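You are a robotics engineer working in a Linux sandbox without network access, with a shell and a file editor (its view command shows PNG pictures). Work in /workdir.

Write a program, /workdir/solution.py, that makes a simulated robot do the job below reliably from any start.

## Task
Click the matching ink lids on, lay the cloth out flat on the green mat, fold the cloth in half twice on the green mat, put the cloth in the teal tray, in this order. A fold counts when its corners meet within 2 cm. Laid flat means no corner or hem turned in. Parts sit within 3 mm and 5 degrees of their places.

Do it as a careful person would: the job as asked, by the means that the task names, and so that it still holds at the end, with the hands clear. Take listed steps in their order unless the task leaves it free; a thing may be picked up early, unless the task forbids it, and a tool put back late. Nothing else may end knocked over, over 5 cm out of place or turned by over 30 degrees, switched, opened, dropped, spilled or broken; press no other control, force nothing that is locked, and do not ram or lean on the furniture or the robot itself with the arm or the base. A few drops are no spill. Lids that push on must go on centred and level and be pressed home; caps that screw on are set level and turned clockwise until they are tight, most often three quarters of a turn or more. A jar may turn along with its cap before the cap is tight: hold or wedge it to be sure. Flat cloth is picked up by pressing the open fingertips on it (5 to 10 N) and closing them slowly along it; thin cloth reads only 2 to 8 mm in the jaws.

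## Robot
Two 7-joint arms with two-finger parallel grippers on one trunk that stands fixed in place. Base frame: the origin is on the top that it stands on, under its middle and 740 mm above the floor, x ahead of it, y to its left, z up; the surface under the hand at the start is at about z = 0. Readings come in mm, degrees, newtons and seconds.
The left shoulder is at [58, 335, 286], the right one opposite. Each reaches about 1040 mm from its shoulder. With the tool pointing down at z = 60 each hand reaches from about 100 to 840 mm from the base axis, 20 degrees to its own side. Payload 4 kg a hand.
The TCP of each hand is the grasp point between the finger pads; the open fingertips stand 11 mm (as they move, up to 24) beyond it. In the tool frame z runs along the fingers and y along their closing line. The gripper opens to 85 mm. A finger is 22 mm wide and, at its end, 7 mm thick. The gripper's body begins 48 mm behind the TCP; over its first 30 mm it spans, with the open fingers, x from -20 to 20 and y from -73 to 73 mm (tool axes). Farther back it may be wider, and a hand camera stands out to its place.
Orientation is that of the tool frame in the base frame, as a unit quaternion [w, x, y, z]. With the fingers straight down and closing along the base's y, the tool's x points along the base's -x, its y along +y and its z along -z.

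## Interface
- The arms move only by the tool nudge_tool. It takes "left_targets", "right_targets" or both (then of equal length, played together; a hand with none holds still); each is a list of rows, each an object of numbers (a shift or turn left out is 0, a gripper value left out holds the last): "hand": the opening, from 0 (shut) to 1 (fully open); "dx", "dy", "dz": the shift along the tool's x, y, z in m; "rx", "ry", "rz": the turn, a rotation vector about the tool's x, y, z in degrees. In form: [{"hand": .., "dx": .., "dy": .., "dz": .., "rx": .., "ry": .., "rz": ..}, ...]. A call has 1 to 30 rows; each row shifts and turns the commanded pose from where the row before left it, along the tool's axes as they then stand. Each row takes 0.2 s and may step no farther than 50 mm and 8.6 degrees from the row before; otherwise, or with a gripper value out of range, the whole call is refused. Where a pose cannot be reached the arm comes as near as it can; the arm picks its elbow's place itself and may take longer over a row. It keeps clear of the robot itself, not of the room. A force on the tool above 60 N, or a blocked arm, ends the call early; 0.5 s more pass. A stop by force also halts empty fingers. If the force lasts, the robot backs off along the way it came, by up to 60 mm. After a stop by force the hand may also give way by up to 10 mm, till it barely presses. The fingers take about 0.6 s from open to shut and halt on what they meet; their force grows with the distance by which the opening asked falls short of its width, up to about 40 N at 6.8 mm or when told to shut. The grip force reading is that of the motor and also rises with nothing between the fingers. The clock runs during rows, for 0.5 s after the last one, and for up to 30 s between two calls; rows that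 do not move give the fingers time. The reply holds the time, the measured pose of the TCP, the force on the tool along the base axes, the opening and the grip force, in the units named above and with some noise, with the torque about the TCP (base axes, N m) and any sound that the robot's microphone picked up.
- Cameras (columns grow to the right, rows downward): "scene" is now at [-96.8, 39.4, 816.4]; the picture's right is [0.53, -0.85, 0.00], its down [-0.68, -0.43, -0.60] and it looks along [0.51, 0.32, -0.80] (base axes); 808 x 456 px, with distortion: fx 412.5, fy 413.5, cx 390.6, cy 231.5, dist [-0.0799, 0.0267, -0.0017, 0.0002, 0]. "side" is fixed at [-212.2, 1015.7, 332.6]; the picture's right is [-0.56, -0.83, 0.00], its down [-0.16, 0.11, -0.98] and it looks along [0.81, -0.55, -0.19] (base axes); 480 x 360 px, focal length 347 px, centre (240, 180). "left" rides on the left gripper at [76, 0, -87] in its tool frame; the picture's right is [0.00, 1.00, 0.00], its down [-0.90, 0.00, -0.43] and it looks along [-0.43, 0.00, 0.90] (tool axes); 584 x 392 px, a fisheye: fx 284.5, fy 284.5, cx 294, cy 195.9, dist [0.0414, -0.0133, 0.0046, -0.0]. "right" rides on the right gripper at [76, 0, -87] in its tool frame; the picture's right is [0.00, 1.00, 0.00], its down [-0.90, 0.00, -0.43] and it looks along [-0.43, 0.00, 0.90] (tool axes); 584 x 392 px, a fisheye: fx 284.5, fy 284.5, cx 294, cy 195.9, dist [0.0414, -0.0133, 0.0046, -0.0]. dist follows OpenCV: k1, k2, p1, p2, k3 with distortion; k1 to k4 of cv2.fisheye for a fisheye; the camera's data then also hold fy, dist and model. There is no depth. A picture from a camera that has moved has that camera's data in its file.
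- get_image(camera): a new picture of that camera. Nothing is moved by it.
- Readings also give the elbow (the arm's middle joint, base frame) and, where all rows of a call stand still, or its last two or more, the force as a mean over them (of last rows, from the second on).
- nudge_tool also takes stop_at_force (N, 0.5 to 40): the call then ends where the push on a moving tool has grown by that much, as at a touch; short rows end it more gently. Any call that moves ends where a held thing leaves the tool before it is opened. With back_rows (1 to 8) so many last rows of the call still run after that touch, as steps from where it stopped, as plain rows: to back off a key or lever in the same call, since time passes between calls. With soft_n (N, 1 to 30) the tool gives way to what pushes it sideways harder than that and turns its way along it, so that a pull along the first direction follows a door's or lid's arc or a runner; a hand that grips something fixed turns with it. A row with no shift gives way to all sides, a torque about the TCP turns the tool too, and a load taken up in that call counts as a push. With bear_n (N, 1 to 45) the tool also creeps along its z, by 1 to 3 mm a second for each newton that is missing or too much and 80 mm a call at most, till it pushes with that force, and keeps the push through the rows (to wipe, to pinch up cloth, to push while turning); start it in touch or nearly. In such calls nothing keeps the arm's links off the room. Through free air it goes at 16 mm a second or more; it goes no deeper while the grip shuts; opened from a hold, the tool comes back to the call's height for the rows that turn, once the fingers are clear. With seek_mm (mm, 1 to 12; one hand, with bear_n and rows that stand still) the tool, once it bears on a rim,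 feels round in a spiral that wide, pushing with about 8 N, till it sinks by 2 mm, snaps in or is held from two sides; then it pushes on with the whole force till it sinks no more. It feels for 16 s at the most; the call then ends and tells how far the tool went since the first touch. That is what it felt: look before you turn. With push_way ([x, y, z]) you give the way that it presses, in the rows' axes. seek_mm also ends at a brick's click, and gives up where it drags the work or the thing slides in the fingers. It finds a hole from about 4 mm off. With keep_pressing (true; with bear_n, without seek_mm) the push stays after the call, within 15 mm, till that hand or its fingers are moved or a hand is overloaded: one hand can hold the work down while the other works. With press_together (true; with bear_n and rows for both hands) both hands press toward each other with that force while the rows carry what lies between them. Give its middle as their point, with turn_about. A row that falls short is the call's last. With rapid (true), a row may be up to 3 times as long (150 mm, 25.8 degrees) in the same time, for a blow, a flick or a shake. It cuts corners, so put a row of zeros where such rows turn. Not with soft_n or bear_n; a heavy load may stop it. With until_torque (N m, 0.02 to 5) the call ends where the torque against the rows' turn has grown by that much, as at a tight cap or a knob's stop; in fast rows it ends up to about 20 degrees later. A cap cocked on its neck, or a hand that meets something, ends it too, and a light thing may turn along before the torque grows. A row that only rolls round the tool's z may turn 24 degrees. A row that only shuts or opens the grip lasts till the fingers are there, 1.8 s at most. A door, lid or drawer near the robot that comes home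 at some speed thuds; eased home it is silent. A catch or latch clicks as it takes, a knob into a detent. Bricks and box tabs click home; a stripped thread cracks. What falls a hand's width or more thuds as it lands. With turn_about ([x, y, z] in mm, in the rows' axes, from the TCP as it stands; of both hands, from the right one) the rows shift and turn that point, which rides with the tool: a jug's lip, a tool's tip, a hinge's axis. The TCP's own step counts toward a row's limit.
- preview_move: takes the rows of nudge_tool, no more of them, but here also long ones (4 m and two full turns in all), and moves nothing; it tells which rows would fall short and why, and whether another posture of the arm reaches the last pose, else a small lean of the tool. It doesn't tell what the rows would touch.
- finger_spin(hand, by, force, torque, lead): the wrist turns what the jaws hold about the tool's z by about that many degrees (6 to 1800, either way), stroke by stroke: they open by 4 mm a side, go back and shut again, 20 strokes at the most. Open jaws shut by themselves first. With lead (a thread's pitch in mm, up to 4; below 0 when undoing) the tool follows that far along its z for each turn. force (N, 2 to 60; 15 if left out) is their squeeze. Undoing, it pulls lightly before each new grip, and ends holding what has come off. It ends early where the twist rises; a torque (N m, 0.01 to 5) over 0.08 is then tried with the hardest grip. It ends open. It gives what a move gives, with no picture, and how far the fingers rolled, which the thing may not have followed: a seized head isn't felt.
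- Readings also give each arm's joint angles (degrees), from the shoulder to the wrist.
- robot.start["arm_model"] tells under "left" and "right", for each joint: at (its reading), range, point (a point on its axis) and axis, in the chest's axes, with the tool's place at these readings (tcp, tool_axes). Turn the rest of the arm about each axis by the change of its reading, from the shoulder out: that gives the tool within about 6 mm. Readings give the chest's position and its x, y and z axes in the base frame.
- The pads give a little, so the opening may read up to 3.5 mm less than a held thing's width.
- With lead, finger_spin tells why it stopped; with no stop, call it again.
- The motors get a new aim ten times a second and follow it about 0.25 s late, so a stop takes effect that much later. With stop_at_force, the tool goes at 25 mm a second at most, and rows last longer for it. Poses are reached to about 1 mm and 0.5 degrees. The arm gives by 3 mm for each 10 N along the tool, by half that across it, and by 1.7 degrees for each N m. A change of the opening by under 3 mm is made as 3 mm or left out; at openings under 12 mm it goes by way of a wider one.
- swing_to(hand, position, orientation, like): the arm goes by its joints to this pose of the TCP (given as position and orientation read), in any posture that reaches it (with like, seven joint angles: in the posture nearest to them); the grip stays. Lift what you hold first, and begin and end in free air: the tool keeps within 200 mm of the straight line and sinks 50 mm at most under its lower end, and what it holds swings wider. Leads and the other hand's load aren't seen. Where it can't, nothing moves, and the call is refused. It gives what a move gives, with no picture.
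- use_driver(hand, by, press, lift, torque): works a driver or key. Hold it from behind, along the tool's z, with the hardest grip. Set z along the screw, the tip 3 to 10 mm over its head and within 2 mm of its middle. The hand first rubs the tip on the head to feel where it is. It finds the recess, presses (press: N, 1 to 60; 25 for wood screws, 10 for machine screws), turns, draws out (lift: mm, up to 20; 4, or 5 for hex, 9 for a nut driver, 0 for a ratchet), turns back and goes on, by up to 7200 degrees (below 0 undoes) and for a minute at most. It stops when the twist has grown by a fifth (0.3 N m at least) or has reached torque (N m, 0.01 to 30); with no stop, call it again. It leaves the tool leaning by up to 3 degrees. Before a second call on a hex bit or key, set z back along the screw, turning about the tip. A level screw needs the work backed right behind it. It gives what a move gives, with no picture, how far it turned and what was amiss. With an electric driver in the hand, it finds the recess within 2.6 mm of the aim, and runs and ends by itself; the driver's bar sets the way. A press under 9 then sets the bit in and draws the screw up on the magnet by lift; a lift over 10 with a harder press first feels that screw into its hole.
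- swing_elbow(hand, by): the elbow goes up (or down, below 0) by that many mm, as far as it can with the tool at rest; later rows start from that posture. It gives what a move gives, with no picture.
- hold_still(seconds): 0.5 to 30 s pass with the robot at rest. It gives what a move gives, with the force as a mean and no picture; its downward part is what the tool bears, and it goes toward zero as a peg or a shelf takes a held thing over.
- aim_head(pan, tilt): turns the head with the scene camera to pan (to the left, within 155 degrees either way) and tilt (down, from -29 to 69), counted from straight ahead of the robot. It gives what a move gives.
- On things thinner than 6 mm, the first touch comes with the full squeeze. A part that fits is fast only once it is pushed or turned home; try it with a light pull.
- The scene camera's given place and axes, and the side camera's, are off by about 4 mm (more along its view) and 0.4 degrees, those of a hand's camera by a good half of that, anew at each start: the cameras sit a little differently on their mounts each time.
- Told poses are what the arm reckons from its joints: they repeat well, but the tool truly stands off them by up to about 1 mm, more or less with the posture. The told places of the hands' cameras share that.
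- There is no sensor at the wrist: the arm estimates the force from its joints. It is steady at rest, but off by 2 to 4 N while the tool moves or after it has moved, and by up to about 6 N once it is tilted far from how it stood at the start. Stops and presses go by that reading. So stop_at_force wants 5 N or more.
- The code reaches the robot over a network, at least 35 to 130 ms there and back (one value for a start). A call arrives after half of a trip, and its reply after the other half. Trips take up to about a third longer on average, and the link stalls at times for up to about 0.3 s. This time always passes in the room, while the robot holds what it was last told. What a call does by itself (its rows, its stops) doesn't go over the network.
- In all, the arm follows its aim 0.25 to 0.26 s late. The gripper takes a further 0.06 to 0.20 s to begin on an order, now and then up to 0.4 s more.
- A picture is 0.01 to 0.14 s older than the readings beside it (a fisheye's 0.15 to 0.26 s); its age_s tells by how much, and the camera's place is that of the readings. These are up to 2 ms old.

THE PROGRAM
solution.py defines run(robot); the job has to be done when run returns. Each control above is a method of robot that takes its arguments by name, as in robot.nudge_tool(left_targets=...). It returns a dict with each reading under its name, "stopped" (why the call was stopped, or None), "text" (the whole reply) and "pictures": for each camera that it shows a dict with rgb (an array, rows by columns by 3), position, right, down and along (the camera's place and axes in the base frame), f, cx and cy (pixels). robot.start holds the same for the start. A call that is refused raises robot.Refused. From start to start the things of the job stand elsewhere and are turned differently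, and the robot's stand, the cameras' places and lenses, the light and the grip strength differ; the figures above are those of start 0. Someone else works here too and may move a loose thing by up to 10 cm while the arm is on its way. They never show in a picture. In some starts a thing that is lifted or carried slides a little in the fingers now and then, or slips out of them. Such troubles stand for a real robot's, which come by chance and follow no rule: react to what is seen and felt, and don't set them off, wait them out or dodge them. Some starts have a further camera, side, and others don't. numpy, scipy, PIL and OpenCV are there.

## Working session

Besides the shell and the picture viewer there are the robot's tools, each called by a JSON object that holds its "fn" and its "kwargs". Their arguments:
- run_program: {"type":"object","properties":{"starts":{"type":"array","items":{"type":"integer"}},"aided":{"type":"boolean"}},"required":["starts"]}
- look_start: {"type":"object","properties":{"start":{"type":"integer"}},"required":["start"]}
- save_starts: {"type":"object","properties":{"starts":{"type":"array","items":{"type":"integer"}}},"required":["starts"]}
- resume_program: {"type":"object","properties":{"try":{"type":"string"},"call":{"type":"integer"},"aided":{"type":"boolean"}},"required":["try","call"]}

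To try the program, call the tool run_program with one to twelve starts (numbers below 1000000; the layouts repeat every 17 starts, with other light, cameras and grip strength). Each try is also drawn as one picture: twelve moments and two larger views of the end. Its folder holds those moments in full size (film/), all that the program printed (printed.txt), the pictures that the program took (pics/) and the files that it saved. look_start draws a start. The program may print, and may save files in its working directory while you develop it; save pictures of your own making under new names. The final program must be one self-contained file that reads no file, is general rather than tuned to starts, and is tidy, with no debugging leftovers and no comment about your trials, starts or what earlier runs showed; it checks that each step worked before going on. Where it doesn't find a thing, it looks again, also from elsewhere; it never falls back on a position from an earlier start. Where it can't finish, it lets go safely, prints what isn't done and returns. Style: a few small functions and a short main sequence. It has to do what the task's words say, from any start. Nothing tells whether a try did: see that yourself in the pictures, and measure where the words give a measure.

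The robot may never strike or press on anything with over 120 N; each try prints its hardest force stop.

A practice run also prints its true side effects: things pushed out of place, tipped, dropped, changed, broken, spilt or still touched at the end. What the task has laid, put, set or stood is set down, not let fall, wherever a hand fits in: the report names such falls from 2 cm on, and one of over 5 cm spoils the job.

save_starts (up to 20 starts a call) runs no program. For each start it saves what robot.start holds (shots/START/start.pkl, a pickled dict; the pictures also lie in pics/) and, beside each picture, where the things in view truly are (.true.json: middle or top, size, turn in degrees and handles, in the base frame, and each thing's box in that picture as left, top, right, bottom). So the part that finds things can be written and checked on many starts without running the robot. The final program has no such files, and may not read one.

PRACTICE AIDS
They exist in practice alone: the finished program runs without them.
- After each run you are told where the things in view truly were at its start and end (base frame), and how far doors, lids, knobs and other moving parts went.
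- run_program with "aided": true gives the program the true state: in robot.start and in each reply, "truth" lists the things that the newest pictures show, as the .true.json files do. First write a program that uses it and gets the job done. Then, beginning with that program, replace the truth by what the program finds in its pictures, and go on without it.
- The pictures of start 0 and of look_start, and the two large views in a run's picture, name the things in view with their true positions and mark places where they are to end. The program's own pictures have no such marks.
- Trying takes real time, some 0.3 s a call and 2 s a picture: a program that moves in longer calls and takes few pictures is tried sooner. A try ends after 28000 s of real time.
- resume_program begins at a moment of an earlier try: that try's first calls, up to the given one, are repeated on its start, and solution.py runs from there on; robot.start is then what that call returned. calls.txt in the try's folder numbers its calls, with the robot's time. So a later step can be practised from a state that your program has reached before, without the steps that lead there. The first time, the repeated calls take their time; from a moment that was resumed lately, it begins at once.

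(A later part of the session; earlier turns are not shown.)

```bash
cd /workdir; cat dev/table.py dev/cloth.py
```

```text
# ---------------------------------------------------------------- mat, tray and cloth in pictures

class Frame:
    """A level rectangle. Its own axes: a along yaw, b to the left of that."""

    def __init__(self, middle, yaw, size):
        self.middle, self.yaw, self.size = np.asarray(middle, float), yaw, np.asarray(size, float)
        self.axes = np.array([way(yaw), way(yaw + 90)])

    @classmethod
    def round(cls, points, yaw):
        """The smallest rectangle round the points, its first axis within 45 degrees of yaw."""
        yaw += wrap(cv2.minAreaRect(np.float32(points))[2] - yaw, 90)
        own = points @ np.array([way(yaw), way(yaw + 90)]).T
        low, high = own.min(0), own.max(0)
        return cls((low + high) / 2 @ np.array([way(yaw), way(yaw + 90)]), yaw, high - low)

    def at(self, a, b):
        return self.middle + np.array([a, b]) @ self.axes

    def own(self, xy):
        return (xy - self.middle) @ self.axes.T

    def outside(self, xy):
        """How far points lie outside the rectangle; below 0 within it."""
        return (np.abs(self.own(xy)) - self.size / 2).max(-1)


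def green_thing(picture, near, z, sides):
    """The green or teal rectangle with sides in that range whose top is at height z, or None."""
    view = View(picture, near, 450, z, 2.0)
    green = view.seen & (view.redness < -0.1) & (view.blueness > 1.3 * view.redness)
    for least in (21, 3):
        for part in view.blobs(view.tidied(green, 5, least), 3e3, 2e5):
            frame = Frame.round(view.xy[part], heading(view.xy[part].mean(0)))
            if sides[0] < frame.size.min() and frame.size.max() < sides[1]:
                log('   green', frame.middle, frame.yaw, frame.size)  #DBG
                return frame


def cloth_mask(view, mat):
    """The largest pale patch on the table that has neither the wood's colour nor the mat's."""
    a, b = np.moveaxis(mat.own(view.xy), 2, 0)
    table = view.seen & (b < mat.size[1] / 2 + 20) & (b > -400) & (a < 440)
    chroma = np.dstack([view.redness, view.blueness])
    wood = np.median(chroma[table & view.coloured('wood')], 0)
    green = table & (view.redness < -0.15)
    green = np.median(chroma[green], 0) if green.sum() > 500 else wood - (0.6, -0.2)
    pale = table & (view.blueness > 0.6 * wood[1]) & (view.redness > 0.4 * green[0]) & (view.redness < wood[0] + 0.1)
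    core = view.blobs(view.tidied(pale & (view.blueness < 0.15), 1, 25), 3000, 2e5)
    if not core:
        return None
    off = gap(chroma, np.median(chroma[core[0]], 0))
    mask = table & (off < np.minimum(0.6 * gap(chroma, wood), gap(chroma, green))) & (off < 0.3)
    labels, _ = ndimage.label(ndimage.binary_fill_holes(view.tidied(view.tidied(mask, 1, 5), 5, 9)))
    mask = labels == np.bincount(labels[core[0] & (labels > 0)], minlength=2).argmax()
    beyond = mat.outside(view.xy)
    return mask & (beyond < -4) if (mask & (beyond > 0)).sum() * view.grain ** 2 < 600 else mask


class Cloth:
    """The outline of the cloth as seen from above."""

    def __init__(self, view, mask):
        self.view, self.mask = view, mask
        line = max(cv2.findContours(mask.astype(np.uint8), cv2.RETR_EXTERNAL, cv2.CHAIN_APPROX_NONE)[0], key=len)[:, 0]
        self.outline = view.xy[line[:, 1], line[:, 0]]
        self.middle, self.area = view.xy[mask].mean(0), mask.sum() * view.grain ** 2
        self.whole = not (ndimage.binary_dilation(mask, iterations=3) & ~ndimage.binary_erosion(view.seen)).any()

    def within(self, tip, depth):
        """The place on the cloth so far in from a tip of its outline."""
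        near = self.view.xy[self.mask & (gap(self.view.xy, tip) < 45)]
        return tip + depth * unit(near.mean(0) - tip)

    def squareness(self, tip):
        """How well the outline at a tip matches a square corner, from 0 to 1."""
        inward = heading(self.within(tip, 1) - tip)
        rays = self.view.xy - (tip - 3 * way(inward))
        near = np.linalg.norm(rays, axis=2) < 70
        wedge = (rays @ way(inward - 45) > 0) & (rays @ way(inward + 45) > 0)
        return (near & wedge & self.mask).sum() / (near & (wedge | self.mask)).sum()

    def corners(self):
        """The four points of the outline that span most, counterclockwise."""
        hull = cv2.approxPolyDP(cv2.convexHull(np.float32(self.outline)), 2, True)[:, 0]
        return np.array(max(combinations(hull, 4), key=lambda four: cv2.contourArea(np.array(four))), float)

    def horns(self):
        """The two tips on either side of the deepest bay of the outline."""
        ends = np.sort(cv2.convexHull(np.float32(self.outline), returnPoints=False)[:, 0])
        stretches = [self.outline.take(range(i, j + 1), 0, mode='wrap') for i, j in zip(ends, [*ends[1:], ends[0] + len(self.outline)])]
        depth = lambda s: np.abs((s - s[0]) @ way(heading(s[-1] - s[0]) + 90)).max()
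        bay = max(stretches, key=lambda s: depth(s) + min(gap(s[0], s[-1]) - 130, 0))
        return bay[[0, -1]]


# ---------------------------------------------------------------- looking round

CAMERA = (76, 0, -87)                        # a hand's camera, in the tool frame
PARKED = pose((330, -200), 220, 20)          # where the right hand waits
CLOTH = np.array([275., 312.])               # the cloth's sides, mm


def look_down(arms, xy, yaw, height):
    """A picture from the left hand's camera that has xy in the middle of its clear part."""
    for tilt in range(10, 60, 2):
        eye = np.r_[xy - height * np.tan(np.radians(tilt - 9.5)) * way(yaw), height]
        p = np.r_[eye - attitude(yaw, tilt).apply(CAMERA), yaw, tilt, 0]
        if reaches(L, p):
            break
    arms.raise_elbows()
    arms.insist({L: (p, 85), R: (PARKED, 85)})
    return arms.look(L)


def find_green(arms, name, z, sides):
    """Find the mat or the tray from afar, then measure it from above."""
    for aside in (0, 120, -120):
        far = look_down(arms, way(45) * 850 + way(135) * aside, 45, 450)
        for picture in (far, None):
            rough = green_thing(picture or arms.look('scene'), (750, 600), z, sides)
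            close = rough and green_thing(look_down(arms, rough.middle, rough.yaw, 470), rough.middle, z, sides)
            if close:
                return close
    raise Trouble(f'the {name} cannot be found')


def find_cloth(arms, mat, near, height=470, z=4):
    """Look for the cloth near a place, then elsewhere, till it is seen whole."""
    for xy in (near, mat.middle, mat.at(-300, -130), mat.at(0, -230), mat.at(-500, -100)):
        for _ in range(2):
            view = View(look_down(arms, xy, mat.yaw, height), xy, 300, z, 1.5)
            mask = cloth_mask(view, mat)
            if mask is None:
                break
            cloth = Cloth(view, mask)
            log('   cloth', mat.own(cloth.middle), f'{100 * cloth.area / CLOTH.prod():.0f}', cloth.whole, mat.own(cloth.corners()))  #DBG
            if cloth.whole and gap(cloth.middle, xy) < 120:
                return cloth
            xy, height = cloth.middle, 500
    raise Trouble('the cloth cannot be found')


# ---------------------------------------------------------------- the block of ink pads

def find_block(arms, near):
    for aside in (0, 60, -60):
        ink = ink_things(look_down(arms, near + aside * way(135), 45, 400), LID_ON_PAD[1][1])
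        if ink:
            return Frame(ink.middle, ink.yaw, BLOCK)
    raise Trouble('the block of ink pads cannot be found')


def move_block(arms, block, goal):
    """Take the block by its long sides and set it down with its middle at goal, turned as it was."""
    for _ in range(4):
        yaw = 20 + wrap(block.yaw - 20, 180)
        tilt = min(over(L, xy, 0, yaw)[4] for xy in (block.middle, goal))
        at = lambda xy, z, opening: (over(L, xy, z - sink(opening), yaw, tilt), opening)
        arms.go(L, at(block.middle, 70, 85))
        if arms.go(L, at(block.middle, 40, 85)) and arms.go(L, at(block.middle, 4, 85), step=5, stop_at_force=10):
            arms.go(L, at(block.middle, 3, 58), at(block.middle, 3, 58))
            arms.go(L, (arms.aim[L], 0))
            held = arms.aim[L]
            shift = np.r_[goal - block.middle, 0, 0, 0, 0]
            if abs(arms.opening(L) - BLOCK[1]) < 6:
                arms.go(L, held + [0, 0, 8, 0, 0, 0], held + shift + [0, 0, 8, 0, 0, 0], step=20)
                arms.go(L, raised(arms.aim[L] - [0, 0, 11, 0, 0, 0], 0), step=2, stop_at_force=10)
        arms.go(L, (arms.aim[L], 85))
        arms.go(L, raised(arms.aim[L], 100))
        block = find_block(arms, goal)
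        if gap(block.middle, goal) < 12:
            return block
    raise Trouble('the block of ink pads could not be moved')


def clear_mat(arms, mat, block, cloth):
    """If the block stands on the mat, set it beside it; returns where the block is then."""
    if mat.outside(rectangle(block.middle, block.yaw, *BLOCK)).min() > 5:
        return block
    spots = [mat.at(-mat.size[0] / 2 - a, b) for a in (125, 165) for b in (80, 110, 50)]
    return move_block(arms, block, max(spots, key=lambda xy: min(Frame(xy, block.yaw, BLOCK).outside(cloth.outline).min(), 50)))


# ---------------------------------------------------------------- handling cloth

PRESS = 8                                    # how far the fingertips are aimed into what they press on, mm
THICKNESS = 1.7                              # of one layer, mm
WALL = -325                                  # the hands stay to the left of this, in the mat's axes


def sink(opening):
    """How much higher the fingertips stand when open than when shut."""
    return 13 * (opening / 85) ** 2.4


def over(hand, xy, z, yaw, tilt=0, roll=0):
    """The pose with the shut fingertips' lowest edge at xy, z, as near that tilt as the arm reaches."""
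    poses = (pose(xy, z + 11 * abs(np.sin(np.radians(t))), yaw, t, roll) for t in sorted(range(-60, 75), key=lambda t: abs(t - tilt)))
    return next((p for p in poses if reaches(hand, p)), pose(xy, z, yaw, 30))


def leaning(hand, xy, z, yaw, opening=0, least=0, toward=None):
    """The goal with the fingertips at xy, z, the tool leaning away from the shoulder as far as the reach asks."""
    axis = np.r_[way((45 if least else heading(xy - SHOULDER[hand][:2])) - 90), 0]
    for lean in range(least, 80):
        turn = Rotation.from_rotvec(axis * lean, degrees=True) * attitude(yaw, 0)
        low = np.abs(turn.as_matrix()[2, :2]) @ (11, opening / 2 + 6)
        turned, pitch, roll = turn.as_euler('ZYX', degrees=True)
        p = pose(xy, z + low - sink(opening), turned, -pitch, wrap(roll - 180))
        if np.linalg.norm(wrist(hand, p)) <= REACH[1]:
            break
    return p, opening


class Grip:
    """The fingertips of one hand on the cloth: where they meet, with which yaw and tilt, and from which opening."""

    def __init__(self, hand, xy, yaw, tilt=0, opening=50, floor=2):
        self.hand, self.xy, self.yaw, self.opening, self.floor = hand, xy, yaw, opening, floor
        self.tilt = over(hand, xy, floor - 15, yaw, tilt)[4]

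    def at(self, z, opening=0, shift=0, roll=0):
        """The goal that has the fingertips so high above the floor, and shifted so far."""
        return over(self.hand, self.xy + shift, self.floor + z - sink(opening), self.yaw, self.tilt, roll), opening

    def closing(self, share, z=-PRESS):
        """The goal with this share of the opening left."""
        return self.at(z, share * self.opening if share > 0.25 else 0)


class Hook(Grip):
    """A grip across a hem: the inner finger stands on the cloth, the outer one pushes the hem up against it."""

    def __init__(self, hand, hem, out, yaw, bite, layers):
        tilt = over(hand, hem, -15, yaw)[4]
        super().__init__(hand, hem - bite * out, yaw, tilt, bite + 9, 2 + layers * THICKNESS / 2)
        self.out, self.step = out, layers * THICKNESS * np.sign(out @ way(yaw - 90))

    def closing(self, share, z=-PRESS):
        width = share * self.opening
        roll = np.clip(np.degrees(self.step / (width + 7)), -6, 6)
        return self.at(z, width if width > 12 else 0, width / 2 * self.out, roll)


def pinch(arms, grips):
    """Press the open fingertips on the cloth and close them along it; true if all hands hold cloth."""
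    at = lambda share, z=-PRESS: {g.hand: g.closing(share, z) for g in grips}
    if arms.halted(at(1, 110), at(1, 50)) or arms.halted(at(1, 14), at(1), step=25):
        return False
    log('NOTE', [arms.reading[g.hand + '_force'] for g in grips])  #DBG
    arms.move(*map(at, np.linspace(0.9, 0, 10)))
    log('GRIP', [(arms.opening(g.hand), g.tilt) for g in grips])  #DBG
    return holds_cloth(arms, grips)


def holds_cloth(arms, grips):
    return all(1 < arms.opening(g.hand) < 20 for g in grips)


def unpinch(arms, grips):
    """Undo a pinch: press down, open the fingertips along the cloth and lift them."""
    stages = [{g.hand: g.closing(share) for g in grips} for share in np.linspace(0.3, 1, 8)]
    if not arms.halted({g.hand: g.closing(0) for g in grips}, step=15):
        arms.insist(stages[0])
        arms.move(*stages[1:])
    let_go(arms, [g.hand for g in grips], grips[0].opening)


def let_go(arms, hands, opening):
    arms.insist({hand: (arms.aim[hand], opening) for hand in hands})
    arms.insist({hand: raised(arms.aim[hand], 130) for hand in hands}, step=30)


def drag(arms, mat, strokes):
    """Slide the cloth under the shut fingertips; strokes has a start and a shift for each hand used."""
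    grips = {}
    for hand, (start, shift) in strokes.items():
        yaw = mat.yaw if len(strokes) > 1 else heading(start - SHOULDER[hand][:2])
        grips[Grip(hand, start, yaw, over(hand, start + shift, -4, yaw)[4], floor=0)] = shift
    at = lambda share, z: {g.hand: g.at(z + 2 * (mat.outside(g.xy + share * shift) < 5), 0, share * shift) for g, shift in grips.items()}
    if not (arms.halted(at(0, 110), at(0, 45)) or arms.halted(at(0, 8), at(0, -0.5), step=20)):
        arms.move(*(at(share, -0.5) for share in (0.25, 0.5, 0.75, 1)), step=10)
    arms.insist({hand: raised(arms.aim[hand], 80) for hand in strokes})


# ---------------------------------------------------------------- laying the cloth out

def off_block(xy, yaw, block):
    """The place nearest xy at which the open fingers don't touch the block."""
    while block.outside(rectangle(xy, yaw, 22, 66)).min() < 6:
        xy = xy + 2 * unit(xy - block.at(np.clip(block.own(xy)[0], -80, 80), 0))
    return xy


def facing(cloth, mat, ends):
    """The way that a side of the cloth faces, as the nearest of the mat's own axes."""
    out = way(heading(ends[1] - ends[0]) + 90)
    a, b = mat.axes @ out * np.sign(out @ (np.mean(ends, 0) - cloth.middle))
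    return np.array([np.sign(a), 0] if abs(a) > abs(b) else [0, np.sign(b)])


def clear_grip(mat, block, hand, xy, yaw, tilt):
    """A grip near xy that keeps the fingers off the block and the wrist off the wall."""
    a, b = mat.own(off_block(xy, yaw, block))
    xy = mat.at(a, max(b, WALL))
    for turn in np.linspace(wrap(yaw - mat.yaw), 0, 10):
        grip = Grip(hand, xy, mat.yaw + turn, tilt, P['opening'], 2 * (mat.outside(xy) < 0))
        if mat.own((wrist(hand, grip.at(0)[0]) + SHOULDER[hand])[:2])[1] > WALL - 1:
            break
    return grip


def spread(arms, mat, block, ends, out, span):
    """Take the cloth at the ends of a side, let it hang and draw it out flat the way that side faces.

    A side that runs along the mat is drawn across the mat; one that runs across it, along the free table beside it.
    """
    along = np.abs(out[::-1])
    ends = dict(zip((R, L), sorted(ends, key=lambda xy: mat.own(xy) @ along)))
    turn = wrap(heading(ends[L] - ends[R]) - heading(along @ mat.axes))
    lane = np.clip(mat.own(rectangle(block.middle, block.yaw, *BLOCK))[:, 1].min() - 175, -180, -140)
    finish = {(0, 1): (span / 2 - 145, 165), (0, -1): (span / 2 - 145, -190), (-1, 0): (-520, lane), (1, 0): (-230, lane)}[tuple(out)]
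    place = lambda hand, back, span: mat.at(*(finish - back * out + (1 if hand == L else -1) * span / 2 * along))
    yaws = {R: mat.yaw, L: mat.yaw + 45 * along[1]}
    tilts = {hand: over(hand, place(hand, 0, span), -10, yaws[hand], 15 * along[0])[4] for hand in yaws}
    grips = [clear_grip(mat, block, hand, xy, yaws[hand] + turn, min(tilts[hand], P['tilt'])) for hand, xy in ends.items()]
    hang = lambda back, z, span: {hand: over(hand, place(hand, back, span), z, yaws[hand], tilts[hand]) for hand in yaws}
    if not pinch(arms, grips):
        return let_go(arms, yaws, 50)
    slack = min(max(gap(*ends.values()), 170), span)
    apart = (slack - gap(*ends.values())) / 2 * unit(ends[L] - ends[R])
    arms.move({g.hand: g.at(130, 0, apart if g.hand == L else -apart) for g in grips}, step=35)
    arms.insist(hang(200, 325, slack), hang(320, 325, slack), step=35)
    if not arms.move(hang(320, 325, span), step=4, stop_at_force=7):
        span = gap(arms.tip(L), arms.tip(R)) - 25
    log('SPAN', span)  #DBG
    arms.raise_elbows()
    arms.insist(hang(300, 270, span), hang(90, 55, span), hang(0, 12, span), step=30)
    unpinch(arms, [Grip(hand, place(hand, 0, span), yaws[hand], tilts[hand], P['release'], 2 * (out[1] > 0)) for hand in yaws])


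def best_side(cloth, mat, last):
    """The side to take next: with square corners, in reach, and not the one that was just held."""
    corners = cloth.corners()

    def merit(ends):
        out = facing(cloth, mat, ends)
        reach = min(over(R, xy, -10, mat.yaw)[4] for xy in ends) <= 55 and mat.own(ends)[:, 1].min() > WALL - 30
        worth = sum(map(cloth.squareness, ends)) + 0.15 * abs(out[1]) - 0.3 * (out @ last > 0) + 2 * reach
        log('   side', out, np.array([cloth.squareness(e) * 100 for e in ends]), gap(*ends), round(worth, 2))  #DBG
        return worth

    return max((corners[[i - 1, i]] for i in range(4)), key=merit)


def flat_frame(cloth, mat):
    """The rectangle that the cloth would cover if its straight hems stayed where they are."""
    def misfit(p):
        outside = Frame(p[:2], p[2], size).outside(cloth.outline[::3])
        return np.sum(np.maximum(outside - 2, 0) / 3 - 1 / (1 + (outside / 4) ** 2))

    around = Frame.round(cloth.outline, mat.yaw)
    size = CLOTH if around.size[0] < 296 else CLOTH[::-1]
    fits = [optimize.minimize(misfit, np.r_[around.at(*(size - around.size) / 2 * sign), around.yaw], method='Powell')
            for sign in product((-1, 1), repeat=2)]
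    best = min(fits, key=lambda fit: fit.fun).x
    return Frame(best[:2], best[2], size)


def flaws(cloth, frame):
    """Where the outline falls short of the flat cloth's: by how much, the place and the way out; worst first."""
    found = []
    for a, b in product((-1, 0, 1), repeat=2):
        if a or b:
            ideal, outward = frame.at(*frame.size / 2 * (a, b)), unit(np.array([a, b]) @ frame.axes)
            edge = cloth.outline[gap(cloth.outline, ideal).argmin()]
            found.append(((ideal - edge) @ outward - 3 * abs(a * b), edge, outward))
    return sorted(found, key=lambda flaw: -flaw[0])


def lies_flat(cloth):
    """Whether the outline is four straight hems of their full lengths."""
    corners = cloth.corners()
    sides = gap(corners, np.roll(corners, 1, 0))
    short = min((np.tile(size, 2) - sides).max() for size in (CLOTH, CLOTH[::-1]))
    bent = max(abs(cv2.pointPolygonTest(np.float32(corners), tuple(map(float, xy)), True)) for xy in cloth.outline[::3])
    log('   flat?', sides, short, bent)  #DBG
    return short < 14 and bent < 11


def place_for(frame, mat):
    """Where on the mat the flat cloth belongs: at its near right corner, which both hands reach best."""
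    return Frame(mat.at(*(frame.size - mat.size) / 2 + (22, 20)), mat.yaw, frame.size)


def in_place(cloth, mat):
    own = mat.own(cloth.corners())
    return mat.outside(cloth.outline).max() < -5 and np.sort(own[:, 0])[1] < -145


def pull_onto_mat(arms, mat, cloth, frame):
    """Pull the cloth to its place by the side that faces that way; a hem tucked under behind rolls out."""
    goal = place_for(frame, mat)
    a, b = mat.own(goal.middle) - mat.own(frame.middle)
    if abs(b) > 0.7 * abs(a) or abs(a) < 15:
        places = {hand: (frame.size / 2 - 18) * (end, np.sign(b)) for hand, end in ((R, -1), (L, 1))}
        tips = {hand: cloth.outline[gap(cloth.outline, frame.at(*place * 1.2)).argmin()] for hand, place in places.items()}
        drag(arms, mat, {hand: (cloth.within(tips[hand], 22), goal.at(*place) - frame.at(*place)) for hand, place in places.items()})
    else:
        edge = cloth.outline[gap(cloth.outline, frame.at(np.sign(a) * frame.size[0] / 2, 0)).argmin()]
        drag(arms, mat, {L: (cloth.within(edge, 14), np.array([a, b]) @ mat.axes)})


def smooth(arms, mat, cloth):
    """Pull the cloth to its place and stroke out what falls short, for as long as that helps."""
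    worst = np.inf
    for _ in range(P['rounds']):
        flat = lies_flat(cloth)
        if cloth.area < 0.62 * CLOTH.prod() or mat.outside(cloth.middle) > 0 or flat and in_place(cloth, mat):
            break
        frame = flat_frame(cloth, mat)
        found = flaws(cloth, frame)
        log('FLAWS', mat.own(frame.middle), frame.yaw - mat.yaw, frame.size, [(round(f[0]), frame.own(frame.middle + f[2]).round().astype(int).tolist()) for f in found])  #DBG
        if flat or gap(frame.middle, place_for(frame, mat).middle) > 40:
            pull_onto_mat(arms, mat, cloth, frame)
        elif found[0][0] > worst - 2:
            break
        else:
            worst = found[0][0]
            for short, edge, outward in found[:2]:
                if short > max(5, worst / 2):
                    drag(arms, mat, {L: (edge - 14 * outward, (short + 6) * outward)})
        cloth = find_cloth(arms, mat, mat.middle)
    return cloth


def lay_flat(arms, mat, block, cloth):
    out = np.zeros(2)
    for _ in range(P['passes']):
        if cloth.area < 0.42 * CLOTH.prod():
            side = cloth.horns()
            ends, span = [cloth.within(end, 22) for end in side], 230
            out = facing(cloth, mat, side)
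        else:
            side = best_side(cloth, mat, out)
            out = facing(cloth, mat, side)
            along = unit(side[1] - side[0])
            inward = way(heading(along) + 90)
            ends = side + P['inset'] * inward + [18 * along, -18 * along]
            span = CLOTH[int(gap(*side) > 290)] - 36 - P['slack']
        log('PASS', out, [mat.own(e).round().tolist() for e in ends])  #DBG
        spread(arms, mat, block, ends, out, span)
        cloth = smooth(arms, mat, find_cloth(arms, mat, mat.at(-10, 50 * out[1]) if out[1] else mat.at(-390, -170)))
        if lies_flat(cloth) and in_place(cloth, mat):
            return cloth
    raise Trouble('the cloth does not lie flat')


# ---------------------------------------------------------------- folding

def peek(arms, what):  #DBG
    if P.get('peek'): arms.look('side'); report(arms, 'PEEK ' + what)  #DBG


def report(arms, what):  #DBG
    if 'cloth' not in arms.truth: return log(what)  #DBG
    k, m = np.array(arms.truth['cloth']['own_corners'], float), Frame(np.array(arms.truth['green mat']['top'][:2]), 45, (380, 360))  #DBG
    d = gap(k[:, None], k[None]); pairs = min(((d[0, 1], d[2, 3]), (d[0, 3], d[1, 2])), key=max)  #DBG
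    log(what, np.c_[m.own(k[:, :2]), k[:, 2]].round().astype(int).tolist(), 'pairs', np.array(pairs).round(), 'all', round(d.max()), 'open', arms.truth['cloth']['lies_open'])  #DBG


def named_corners(cloth, mat):
    """The corners of the outline: near right, far right, far left, near left."""
    corners = cloth.corners()
    return np.roll(corners, -mat.own(corners).sum(1).argmin(), 0)


def turn_page(arms, hooks, goals, height, reach, brush):
    """Take a hem, turn it over to the goals like a page and brush it flat with the rear fingers."""
    if not pinch(arms, hooks):
        return let_go(arms, [h.hand for h in hooks], 45)
    ends = [goal + reach * h.out for h, goal in zip(hooks, goals)]
    arc = lambda share, z: {h.hand: leaning(h.hand, h.xy + share * (end - h.xy), height + z, h.yaw) for h, end in zip(hooks, ends)}
    on = lambda way, z, opening: {h.hand: leaning(h.hand, end - (way + opening / 2) * h.out, z, h.yaw, opening) for h, end in zip(hooks, ends)}
    arms.insist(arc(0.02, 25), arc(0.12, 52), arc(0.3, 70), arc(0.45, 66), arc(0.7, 38), arc(0.9, 10), arc(1, 0), step=17)
    peek(arms, 'end')  #DBG
    arms.insist(on(0, height, 20))
    arms.insist(on(0, brush, 55))
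    arms.move(on(55, brush, 55), step=8)
    arms.move(on(65, 90, 55))


def fold_first(arms, mat, cloth):
    """Turn the right hem onto the left one with both hands."""
    c = named_corners(cloth, mat)
    along = unit(c[1] + c[2] - c[0] - c[3])
    right, inset = way(heading(along) - 90), P['inset1'] * along
    hooks = [Hook(hand, hem, right, heading(along), P['bite1'], 1) for hand, hem in ((R, c[0] + inset), (L, c[1] - inset))]
    log('CORNERS', mat.own(c))  #DBG
    turn_page(arms, hooks, [c[3] + inset, c[2] - inset], 14, 47, P['brush1'])


def fold_second(arms, mat, strip):
    """Turn the far end of the strip onto the near one."""
    c = named_corners(strip, mat)
    along = unit(c[1] + c[2] - c[0] - c[3])
    aside = P['aside'] * way(heading(along) + 90)
    hook = Hook(L, (c[1] + c[2]) / 2 + aside, along, heading(along) - 90, P['bite2'], 2)
    log('CORNERS', mat.own(c))  #DBG
    turn_page(arms, [hook], [(c[0] + c[3]) / 2 + aside], 15, 43, P['brush2'])


def move_to_tray(arms, mat, tray, packet):
    """Take the packet by its four corners, let it hang and lay it in the tray along its diagonal."""
    frame = Frame.round(packet.outline, mat.yaw)
    corner, drop = named_corners(packet, mat)[3], np.hypot(*frame.size) - 10
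    hook = Hook(L, corner, way(frame.yaw + 135), frame.yaw + 45, P['bite3'], 4)
    out, end = way(tray.yaw + P['lay']), tray.at(*frame.size / 2 * (-1, 1))
    at = lambda back, z, opening=0: {L: leaning(L, end - back * out, z, tray.yaw + 45, opening)}
    log('CORNERS', mat.own(named_corners(packet, mat)))  #DBG
    if not pinch(arms, [hook]):
        return let_go(arms, [L], 60)
    peek(arms, 'hooked')  #DBG
    arms.insist({L: hook.at(50)}, {L: hook.at(drop + 25, 0, -30 * hook.out)}, at(140, drop + 35), step=28)
    peek(arms, 'hang')  #DBG
    arms.insist(at(140, drop - 25), at(95, 0.4 * drop), at(40, 12), step=15)
    arms.insist(at(32, 9, 20))
    arms.insist(at(22, 6, 45))
    arms.move(at(22, 50, 45), at(22, 120, 45), step=15)
```

```bash
cd /workdir; cat dev/y4.py; echo ------; cat dev/z3.py; echo ------; cat dev/z4.py; echo -----; cat dev/m1.py; cat dev/seq.py
```

```text
P = dict(peek=True)
def true_corners(arms):
    return np.array(arms.truth['cloth']['own_corners'], float)[:, :2]

def by_place(mat, k):
    own = mat.own(k)
    return k[[(own @ s).argmax() for s in ((-1, -1), (1, -1), (1, 1), (-1, 1))]]

def fold_first(arms, mat, c):
    near, far = (c[0] + c[3]) / 2, (c[1] + c[2]) / 2
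    along = unit(far - near)
    grips = [Grip(R, near + 20 * along, heading(along), 0, 50), Grip(L, far - 14 * along, heading(along), 0, 50)]
    span, drop = gap(grips[0].xy, grips[1].xy), gap(c[0], c[3]) / 2 - 25
    if not pinch(arms, grips): return
    arms.look(L)
    def at(a, z, turn=90, opening=0, least=0):
        goals = {}
        for hand, side in ((R, -1), (L, 1)):
            xy = mat.at(a, 0) + side * span / 2 * way(mat.yaw + turn)
            goals[hand] = leaning(hand, xy, z, mat.yaw + turn, opening, least)
        return goals
    end = -178 + 25
    arms.insist({g.hand: g.at(drop + 35) for g in grips}, step=30)
    arms.insist(at(-30, drop + 35, 30), at(-30, drop + 35, 60), at(end + drop + 22, drop + 25), step=30)
    peek(arms, 'hang')
    arms.insist(at(end + drop + 15, drop + 8), at(end + drop - 25, drop - 10), at(end + 45, 50, least=30), at(end + 10, 16, least=45), at(end, 8, least=45), step=16)
    peek(arms, 'down')
    arms.insist(at(end, 8, opening=18, least=45))
    arms.insist(at(end - 22, 30, opening=18, least=45), at(end - 22, 120, opening=18, least=30), step=15)

def fold_second(arms, mat, c):
    right = unit(c[0] + c[1] - c[2] - c[3])
    along = way(heading(right) + 90)
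    bite = 42
    hooks = [Hook(R, c[0] + 20 * along, right, heading(along), bite, 1.2), Hook(L, c[1] - 16 * along, right, heading(along), bite, 1.2)]
    if not pinch(arms, hooks): return
    arms.look(L)
    length = 275
    drop = length - bite
    at = lambda x, z, opening=0, shift=0: {h.hand: (over(h.hand, h.xy + shift - (x - bite) * right, z - sink(opening), h.yaw, h.tilt), opening) for h in hooks}
    x0 = 70
    arms.insist(at(bite + 20, 80), at(bite + 100, 200), at(x0 + 20, drop + 25), at(x0 - 25, drop + 22), step=30)
    peek(arms, 'hang')
    arms.insist(at(x0 - 20, drop + 8), at(x0 + 25, drop - 12), at(x0 + length / 2 + 20, drop - length / 2 - 5), step=18)
    peek(arms, 'lower'); arms.look(L)
    k = np.array(arms.truth['cloth']['own_corners'], float); free = k[np.argsort(k[:, 2])[:2], :2].mean(0)
    shift = free - c[1]
    log('NOTE shift', mat.axes @ shift)
    arms.insist(at(length / 2 - 25, drop - length / 2 - 12, 0, shift), at(bite + 25, 45, 0, shift), at(bite, 12, 0, shift), step=18)
    peek(arms, 'end'); arms.look(L)
    arms.insist(at(bite - 8, 12, 20, shift)); arms.insist(at(bite - 22, 12, 48, shift)); arms.look(L)
    arms.insist(at(bite - 22, 60, 48, shift), at(bite - 22, 60, 0, shift)); peek(arms, 'open'); arms.look(L)
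    arms.insist(at(28, 35, 0, shift), at(16, 5, 0, shift), at(16, 60, 0, shift), step=10); arms.look(L)

def run(robot):
    global PRESS
    arms = Arms(robot); arms.look('scene')
    mat = Frame(np.array(arms.truth['green mat']['top'][:2]), 45, (380, 360))
    report(arms, 'STAGE')
    fold_first(arms, mat, by_place(mat, true_corners(arms)))
    strip = find_cloth(arms, mat, mat.at(-100, 0), 400, 6)
    report(arms, 'STAGE STRIP')
    fold_second(arms, mat, named_corners(strip, mat))
    packet = find_cloth(arms, mat, mat.at(-100, 0), 330, 8)
    report(arms, 'STAGE PACKET'); arms.look('side')
------


P = dict(peek=True, rise=48, pitch=56, tips=12, guide=58, deepL=38, deepR=25, level=0, tiltL=-14)
def held(xy, z, bar, splay, lean, opening=0):
    """Fingertips at xy, their lowest corner at z; the tool tilted along the bar, then leant about it."""
    turn = Rotation.from_rotvec(np.r_[way(bar), 0] * -lean, degrees=True) * attitude(bar, splay)
    low = np.abs(turn.as_matrix()[2, :2]) @ (11, opening / 2 + 6)
    turned, pitch, roll = turn.as_euler('ZYX', degrees=True)
    return pose(xy, z + low - sink(opening), turned, -pitch, wrap(roll - 180)), opening

def run(robot):
    arms = Arms(robot); arms.look('scene')
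    mat = Frame(np.array(arms.truth['green mat']['top'][:2]), 45, (380, 360))
    report(arms, 'STAGE')
    r, l = Grip(R, mat.at(-152, -8), 45, 31, 54, 4), Grip(L, mat.at(-34, -8), 46, P['tiltL'], P['guide'], 0)
    at = lambda share, z=P['tips']: {L: l.closing(share, z)}
    arms.move(at(1, 110))
    pinch(arms, [r])
    arms.move(at(1, 40), at(1), step=25); arms.look(L)
    for share in (0.5, 1):
        arms.insist({R: held(r.xy + share * 10 * way(45), share * P['rise'], 45, 31 + share * (P['pitch'] - 31), 0)}, step=12); arms.look(L); peek(arms, 'tent')
    arms.insist(*map(at, (0.85, 0.7, 0.55, 0.4))); arms.look(L); peek(arms, 'half')
    arms.insist(*map(at, (0.3, 0, 0))); arms.look(L); log('GRIP', arms.opening(R), arms.opening(L), l.tilt)
    for _ in range(3):
        if arms.opening(L) < 6: break
        arms.insist({L: l.at(P['tips'], 20)}); arms.insist(at(0)); arms.look(L); log('GRIP again', arms.opening(L))
    apex = lambda hand, deep: arms.tip(hand) - attitude(*arms.pose(hand)[3:]).apply([0, 0, deep])
    span = gap(apex(R, P['deepR']), apex(L, P['deepL'])) - P['deepR'] * np.sin(np.radians(34)); log('NOTE span', span)
    free = {R: 137 - P['deepR'], L: 137 - P['deepL']}
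    def at(hem, out, up, z=0, lean=0, opening=0):
        goals = {}
        for hand, a, tilt in ((R, -152, 34), (L, -152 + span, P['level'])):
            options = (held(mat.at(a, hem - out * free[hand]), 2 + up * free[hand] + z, mat.yaw, tilt, -n, opening) for n in sorted(range(-20, 70), key=lambda n: abs(n - lean)))
            goals[hand] = next(o for o in options if reaches(hand, o[0]))
        return goals
    arms.insist(at(-8, 0, 1, -45), step=12); arms.look(L); peek(arms, 'low')
    arms.insist(at(-8, 0, 1, 25), step=20); arms.look(L); peek(arms, 'up')
    arms.insist(at(150, 0, 1, 25, 10), step=30); peek(arms, 'hang')
    arms.insist(at(150, 0, 1, 8, 10), at(120, 0.2, 0.9, 0, 15), step=14); peek(arms, 'touch'); arms.look(L)
    arms.insist(at(100, 0.6, 0.58, 0, 25), at(90, 0.9, 0.2, 0, 45), at(90, 1, 0, 8, 45), step=14); peek(arms, 'down'); arms.look(L)
    arms.insist(at(90, 1, 0, 8, 45, 24))
    arms.insist(at(55, 1, 0, 45, 45, 24), at(55, 1, 0, 120, 20, 24), step=15)
    packet = find_cloth(arms, mat, mat.at(-100, 30), 330, 8)
    report(arms, 'STAGE PACKET'); arms.look('side')
------


P = dict(peek=True, deepL=38, deepR=25, level=0, lean=15)
def held(xy, z, bar, splay, lean, opening=0):
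    """Fingertips at xy, their lowest corner at z; the tool tilted along the bar, then leant about it."""
    turn = Rotation.from_rotvec(np.r_[way(bar), 0] * -lean, degrees=True) * attitude(bar, splay)
    low = np.abs(turn.as_matrix()[2, :2]) @ (11, opening / 2 + 6)
    turned, pitch, roll = turn.as_euler('ZYX', degrees=True)
    return pose(xy, z + low - sink(opening), turned, -pitch, wrap(roll - 180)), opening

def to_tray(arms, mat, tray, xy, yaw):
    g = Grip(L, xy, yaw, 0, 44, 2)
    at = lambda z, opening: {L: held(xy, z, yaw, 0, -15, opening)}
    arms.move(at(110, 44), at(40, 44), at(6, 44), step=25); arms.look(L)
    arms.insist(at(6, 36), at(7, 28), at(8, 20), at(9, 0), at(9, 0)); arms.look(L); log('GRIP', arms.opening(L)); peek(arms, 'held')
    free = 114
    arms.insist({L: held(xy + 20 * way(yaw + 90), 60, yaw, 0, -10)}, {L: held(xy + 70 * way(yaw + 90), free + 25, yaw, 0, 0)}, step=20); peek(arms, 'up'); arms.look(L)
    on = lambda a, z, least, opening=0: {L: leaning(L, tray.at(a, 0), z, tray.yaw + 90, opening, least)}
    arms.insist({L: held(xy + 70 * way(yaw + 90), free + 50, yaw + 90, 0, 0)}, on(45, free + 40, 30), step=25); peek(arms, 'over')
    arms.insist(on(55, free + 5, 30), on(35, free - 12, 30), step=12); peek(arms, 'touch')
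    arms.insist(on(0, 60, 30), on(-28, 22, 35), on(-38, 12, 38), step=12); peek(arms, 'down')
    arms.insist(on(-38, 14, 38, 24))
    arms.insist(on(-62, 45, 38, 24), on(-70, 120, 38, 24), step=12)
    look_down(arms, tray.middle, mat.yaw, 400)
    report(arms, 'STAGE TRAY'); arms.look('side')

def run(robot):
    arms = Arms(robot); arms.look('scene')
    mat = Frame(np.array(arms.truth['green mat']['top'][:2]), 45, (380, 360))
    tray = Frame(np.array(arms.truth['cloth tray']['top'][:2]), 45, (204, 224))
    span = 125.6
    free = {R: 137 - P['deepR'], L: 137 - P['deepL']}
    def at(hem, out, up, z=0, lean=0, opening=0):
        goals = {}
        for hand, a, tilt in ((R, -152, 34), (L, -152 + span, P['level'])):
            options = (held(mat.at(a, hem - out * free[hand]), 2 + up * free[hand] + z, mat.yaw, tilt, -n, opening) for n in sorted(range(-20, 70), key=lambda n: abs(n - lean)))
            goals[hand] = next(o for o in options if reaches(hand, o[0]))
        return goals
    n = P['lean']
    arms.insist(at(100, 0.6, 0.58, 0, n), at(90, 0.9, 0.2, 0, n), at(90, 1, 0, 6, n), step=14); peek(arms, 'down'); arms.look(L)
    arms.insist(at(90, 1, 0, 6, n, 24))
    arms.insist(at(90 - 12, 1, 0, 50, n, 24), at(75, 1, 0, 120, n, 24), step=15)
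    packet = find_cloth(arms, mat, mat.at(-100, 30), 330, 8)
    report(arms, 'STAGE PACKET'); arms.look('side')
    c = named_corners(packet, mat); log('NOTE', mat.own(c))
    to_tray(arms, mat, tray, (c[0] + c[1]) / 2 + 8 * way(135), heading(c[1] - c[0]))
-----


P = {}
def run(robot):
    arms = Arms(robot)
    pick = lambda *v: v[arms.rng.integers(len(v))]
    P.update(passes=5, rounds=6, inset=18, opening=46, slack=17, tilt=25, release=60, peek=True,
             inset1=pick(22, 36, 48), bite1=pick(28, 32), brush1=pick(11, 13), aside=pick(0, 12, 22), bite2=pick(33, 38), brush2=pick(13, 15), bite3=58, lay=pick(135, 122))
    P['show'] = ('inset1', 'bite1', 'brush1', 'aside', 'bite2', 'brush2', 'lay')
    log('PARAM', P)
    try:
        mat = find_green(arms, 'mat', 2, (300, 460))
        block = find_block(arms, mat.at(-260, 70))
        cloth = find_cloth(arms, mat, mat.at(-300, -130), 430, 8)
        block = clear_mat(arms, mat, block, cloth)
        cloth = lay_flat(arms, mat, block, cloth)
        report(arms, 'STAGE FLAT')
        fold_first(arms, mat, cloth)
        strip = find_cloth(arms, mat, mat.at(-20, 70), 400, 6)
        report(arms, 'STAGE STRIP')
        arms.look('side')
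        fold_second(arms, mat, strip)
        packet = find_cloth(arms, mat, mat.at(-90, 70), 330, 8)
        report(arms, 'STAGE PACKET')
        arms.look('scene')
        tray = green_thing(look_down(arms, mat.at(320, 40), mat.yaw, 400), mat.at(320, 40), 26, (170, 270))
        move_to_tray(arms, mat, tray, packet)
        look_down(arms, tray.middle, mat.yaw, 400)
        report(arms, 'STAGE TRAY')
    except Trouble as t:
        log('FAILED', t)
# python3 dev/seq.py SIZE run... : all looks of resumed runs (close left looks show the fingertips); prints the PEEK/STAGE/GRIP lines
import pickle,cv2,numpy as np,sys,glob,re
sys.path.insert(0,'/workdir/dev'); from geo import project
from top import top
S=int(sys.argv[1]); rows=[]
def crop(f):
    pic,truth,rd=pickle.load(open(f,'rb')); c=truth['cloth']
    if f.endswith(('left.pkl','right.pkl')):
        if pic['position'][2]>300: return cv2.resize(top(f,170,340/S),(S,S))
        im=pic['rgb'][:,:,::-1].copy(); uv=project(pic,np.array(c['own_corners'],float))
        for i,q in enumerate(uv):
            if np.all(np.abs(q)<2000): pt=tuple(q.round().astype(int).tolist()); cv2.circle(im,pt,1,(0,0,255),-1); cv2.putText(im,str(i),(pt[0]+4,pt[1]),0,0.35,(0,0,255),1)
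        im=cv2.resize(im[110:350,174:414] if pic['position'][2]<190 else im[0:392,98:490],(S,S),interpolation=cv2.INTER_CUBIC)
    else:
        uv=project(pic,np.array(c['own_corners']+[c['centre']],float)); m=uv[-1]
        rr=max(np.abs(uv-m).max()*1.3,55); s=S/(2*rr)
        im=cv2.warpAffine(pic['rgb'][:,:,::-1],np.array([[s,0,S/2-s*m[0]],[0,s,S/2-s*m[1]]]),(S,S),flags=cv2.INTER_CUBIC)
        for i,q in enumerate(uv[:4]):
            pt=tuple(((q-m)*s+S/2).astype(int).tolist()); cv2.circle(im,pt,2,(0,0,255),-1); cv2.putText(im,str(i),(pt[0]+4,pt[1]),0,0.45,(0,0,255),1)
    cv2.putText(im,f[5:8]+' '+f.split('look')[1][:-4],(4,14),0,0.45,(0,255,255),1); return im
n=1800//S
for r in sys.argv[2:]:
    d=glob.glob(f'runs/{r}*')[0]
    for l in open(d+'/log.txt'):
        if re.match('PEEK|STAGE|GRIP|FAILED|NOTE',l): print(l.rstrip().replace('np.float64','').replace(', ',','))
        elif 'stopped in' in l or 'leant' in l or 'short' in l: print(l[:8],l[l.index("['") if "['" in l else l.index('["'):][:170])
        elif 'resync' in l: print(l.rstrip())
    ims=[crop(f) for f in sorted(glob.glob(d+'/look*')) if not f.endswith('001_scene.pkl')]
    ims+=[ims[0]*0]*(-len(ims)%n); rows+=[np.hstack(ims[i:i+n]) for i in range(0,len(ims),n)]
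cv2.imwrite('/tmp/a.png',np.vstack(rows))
```

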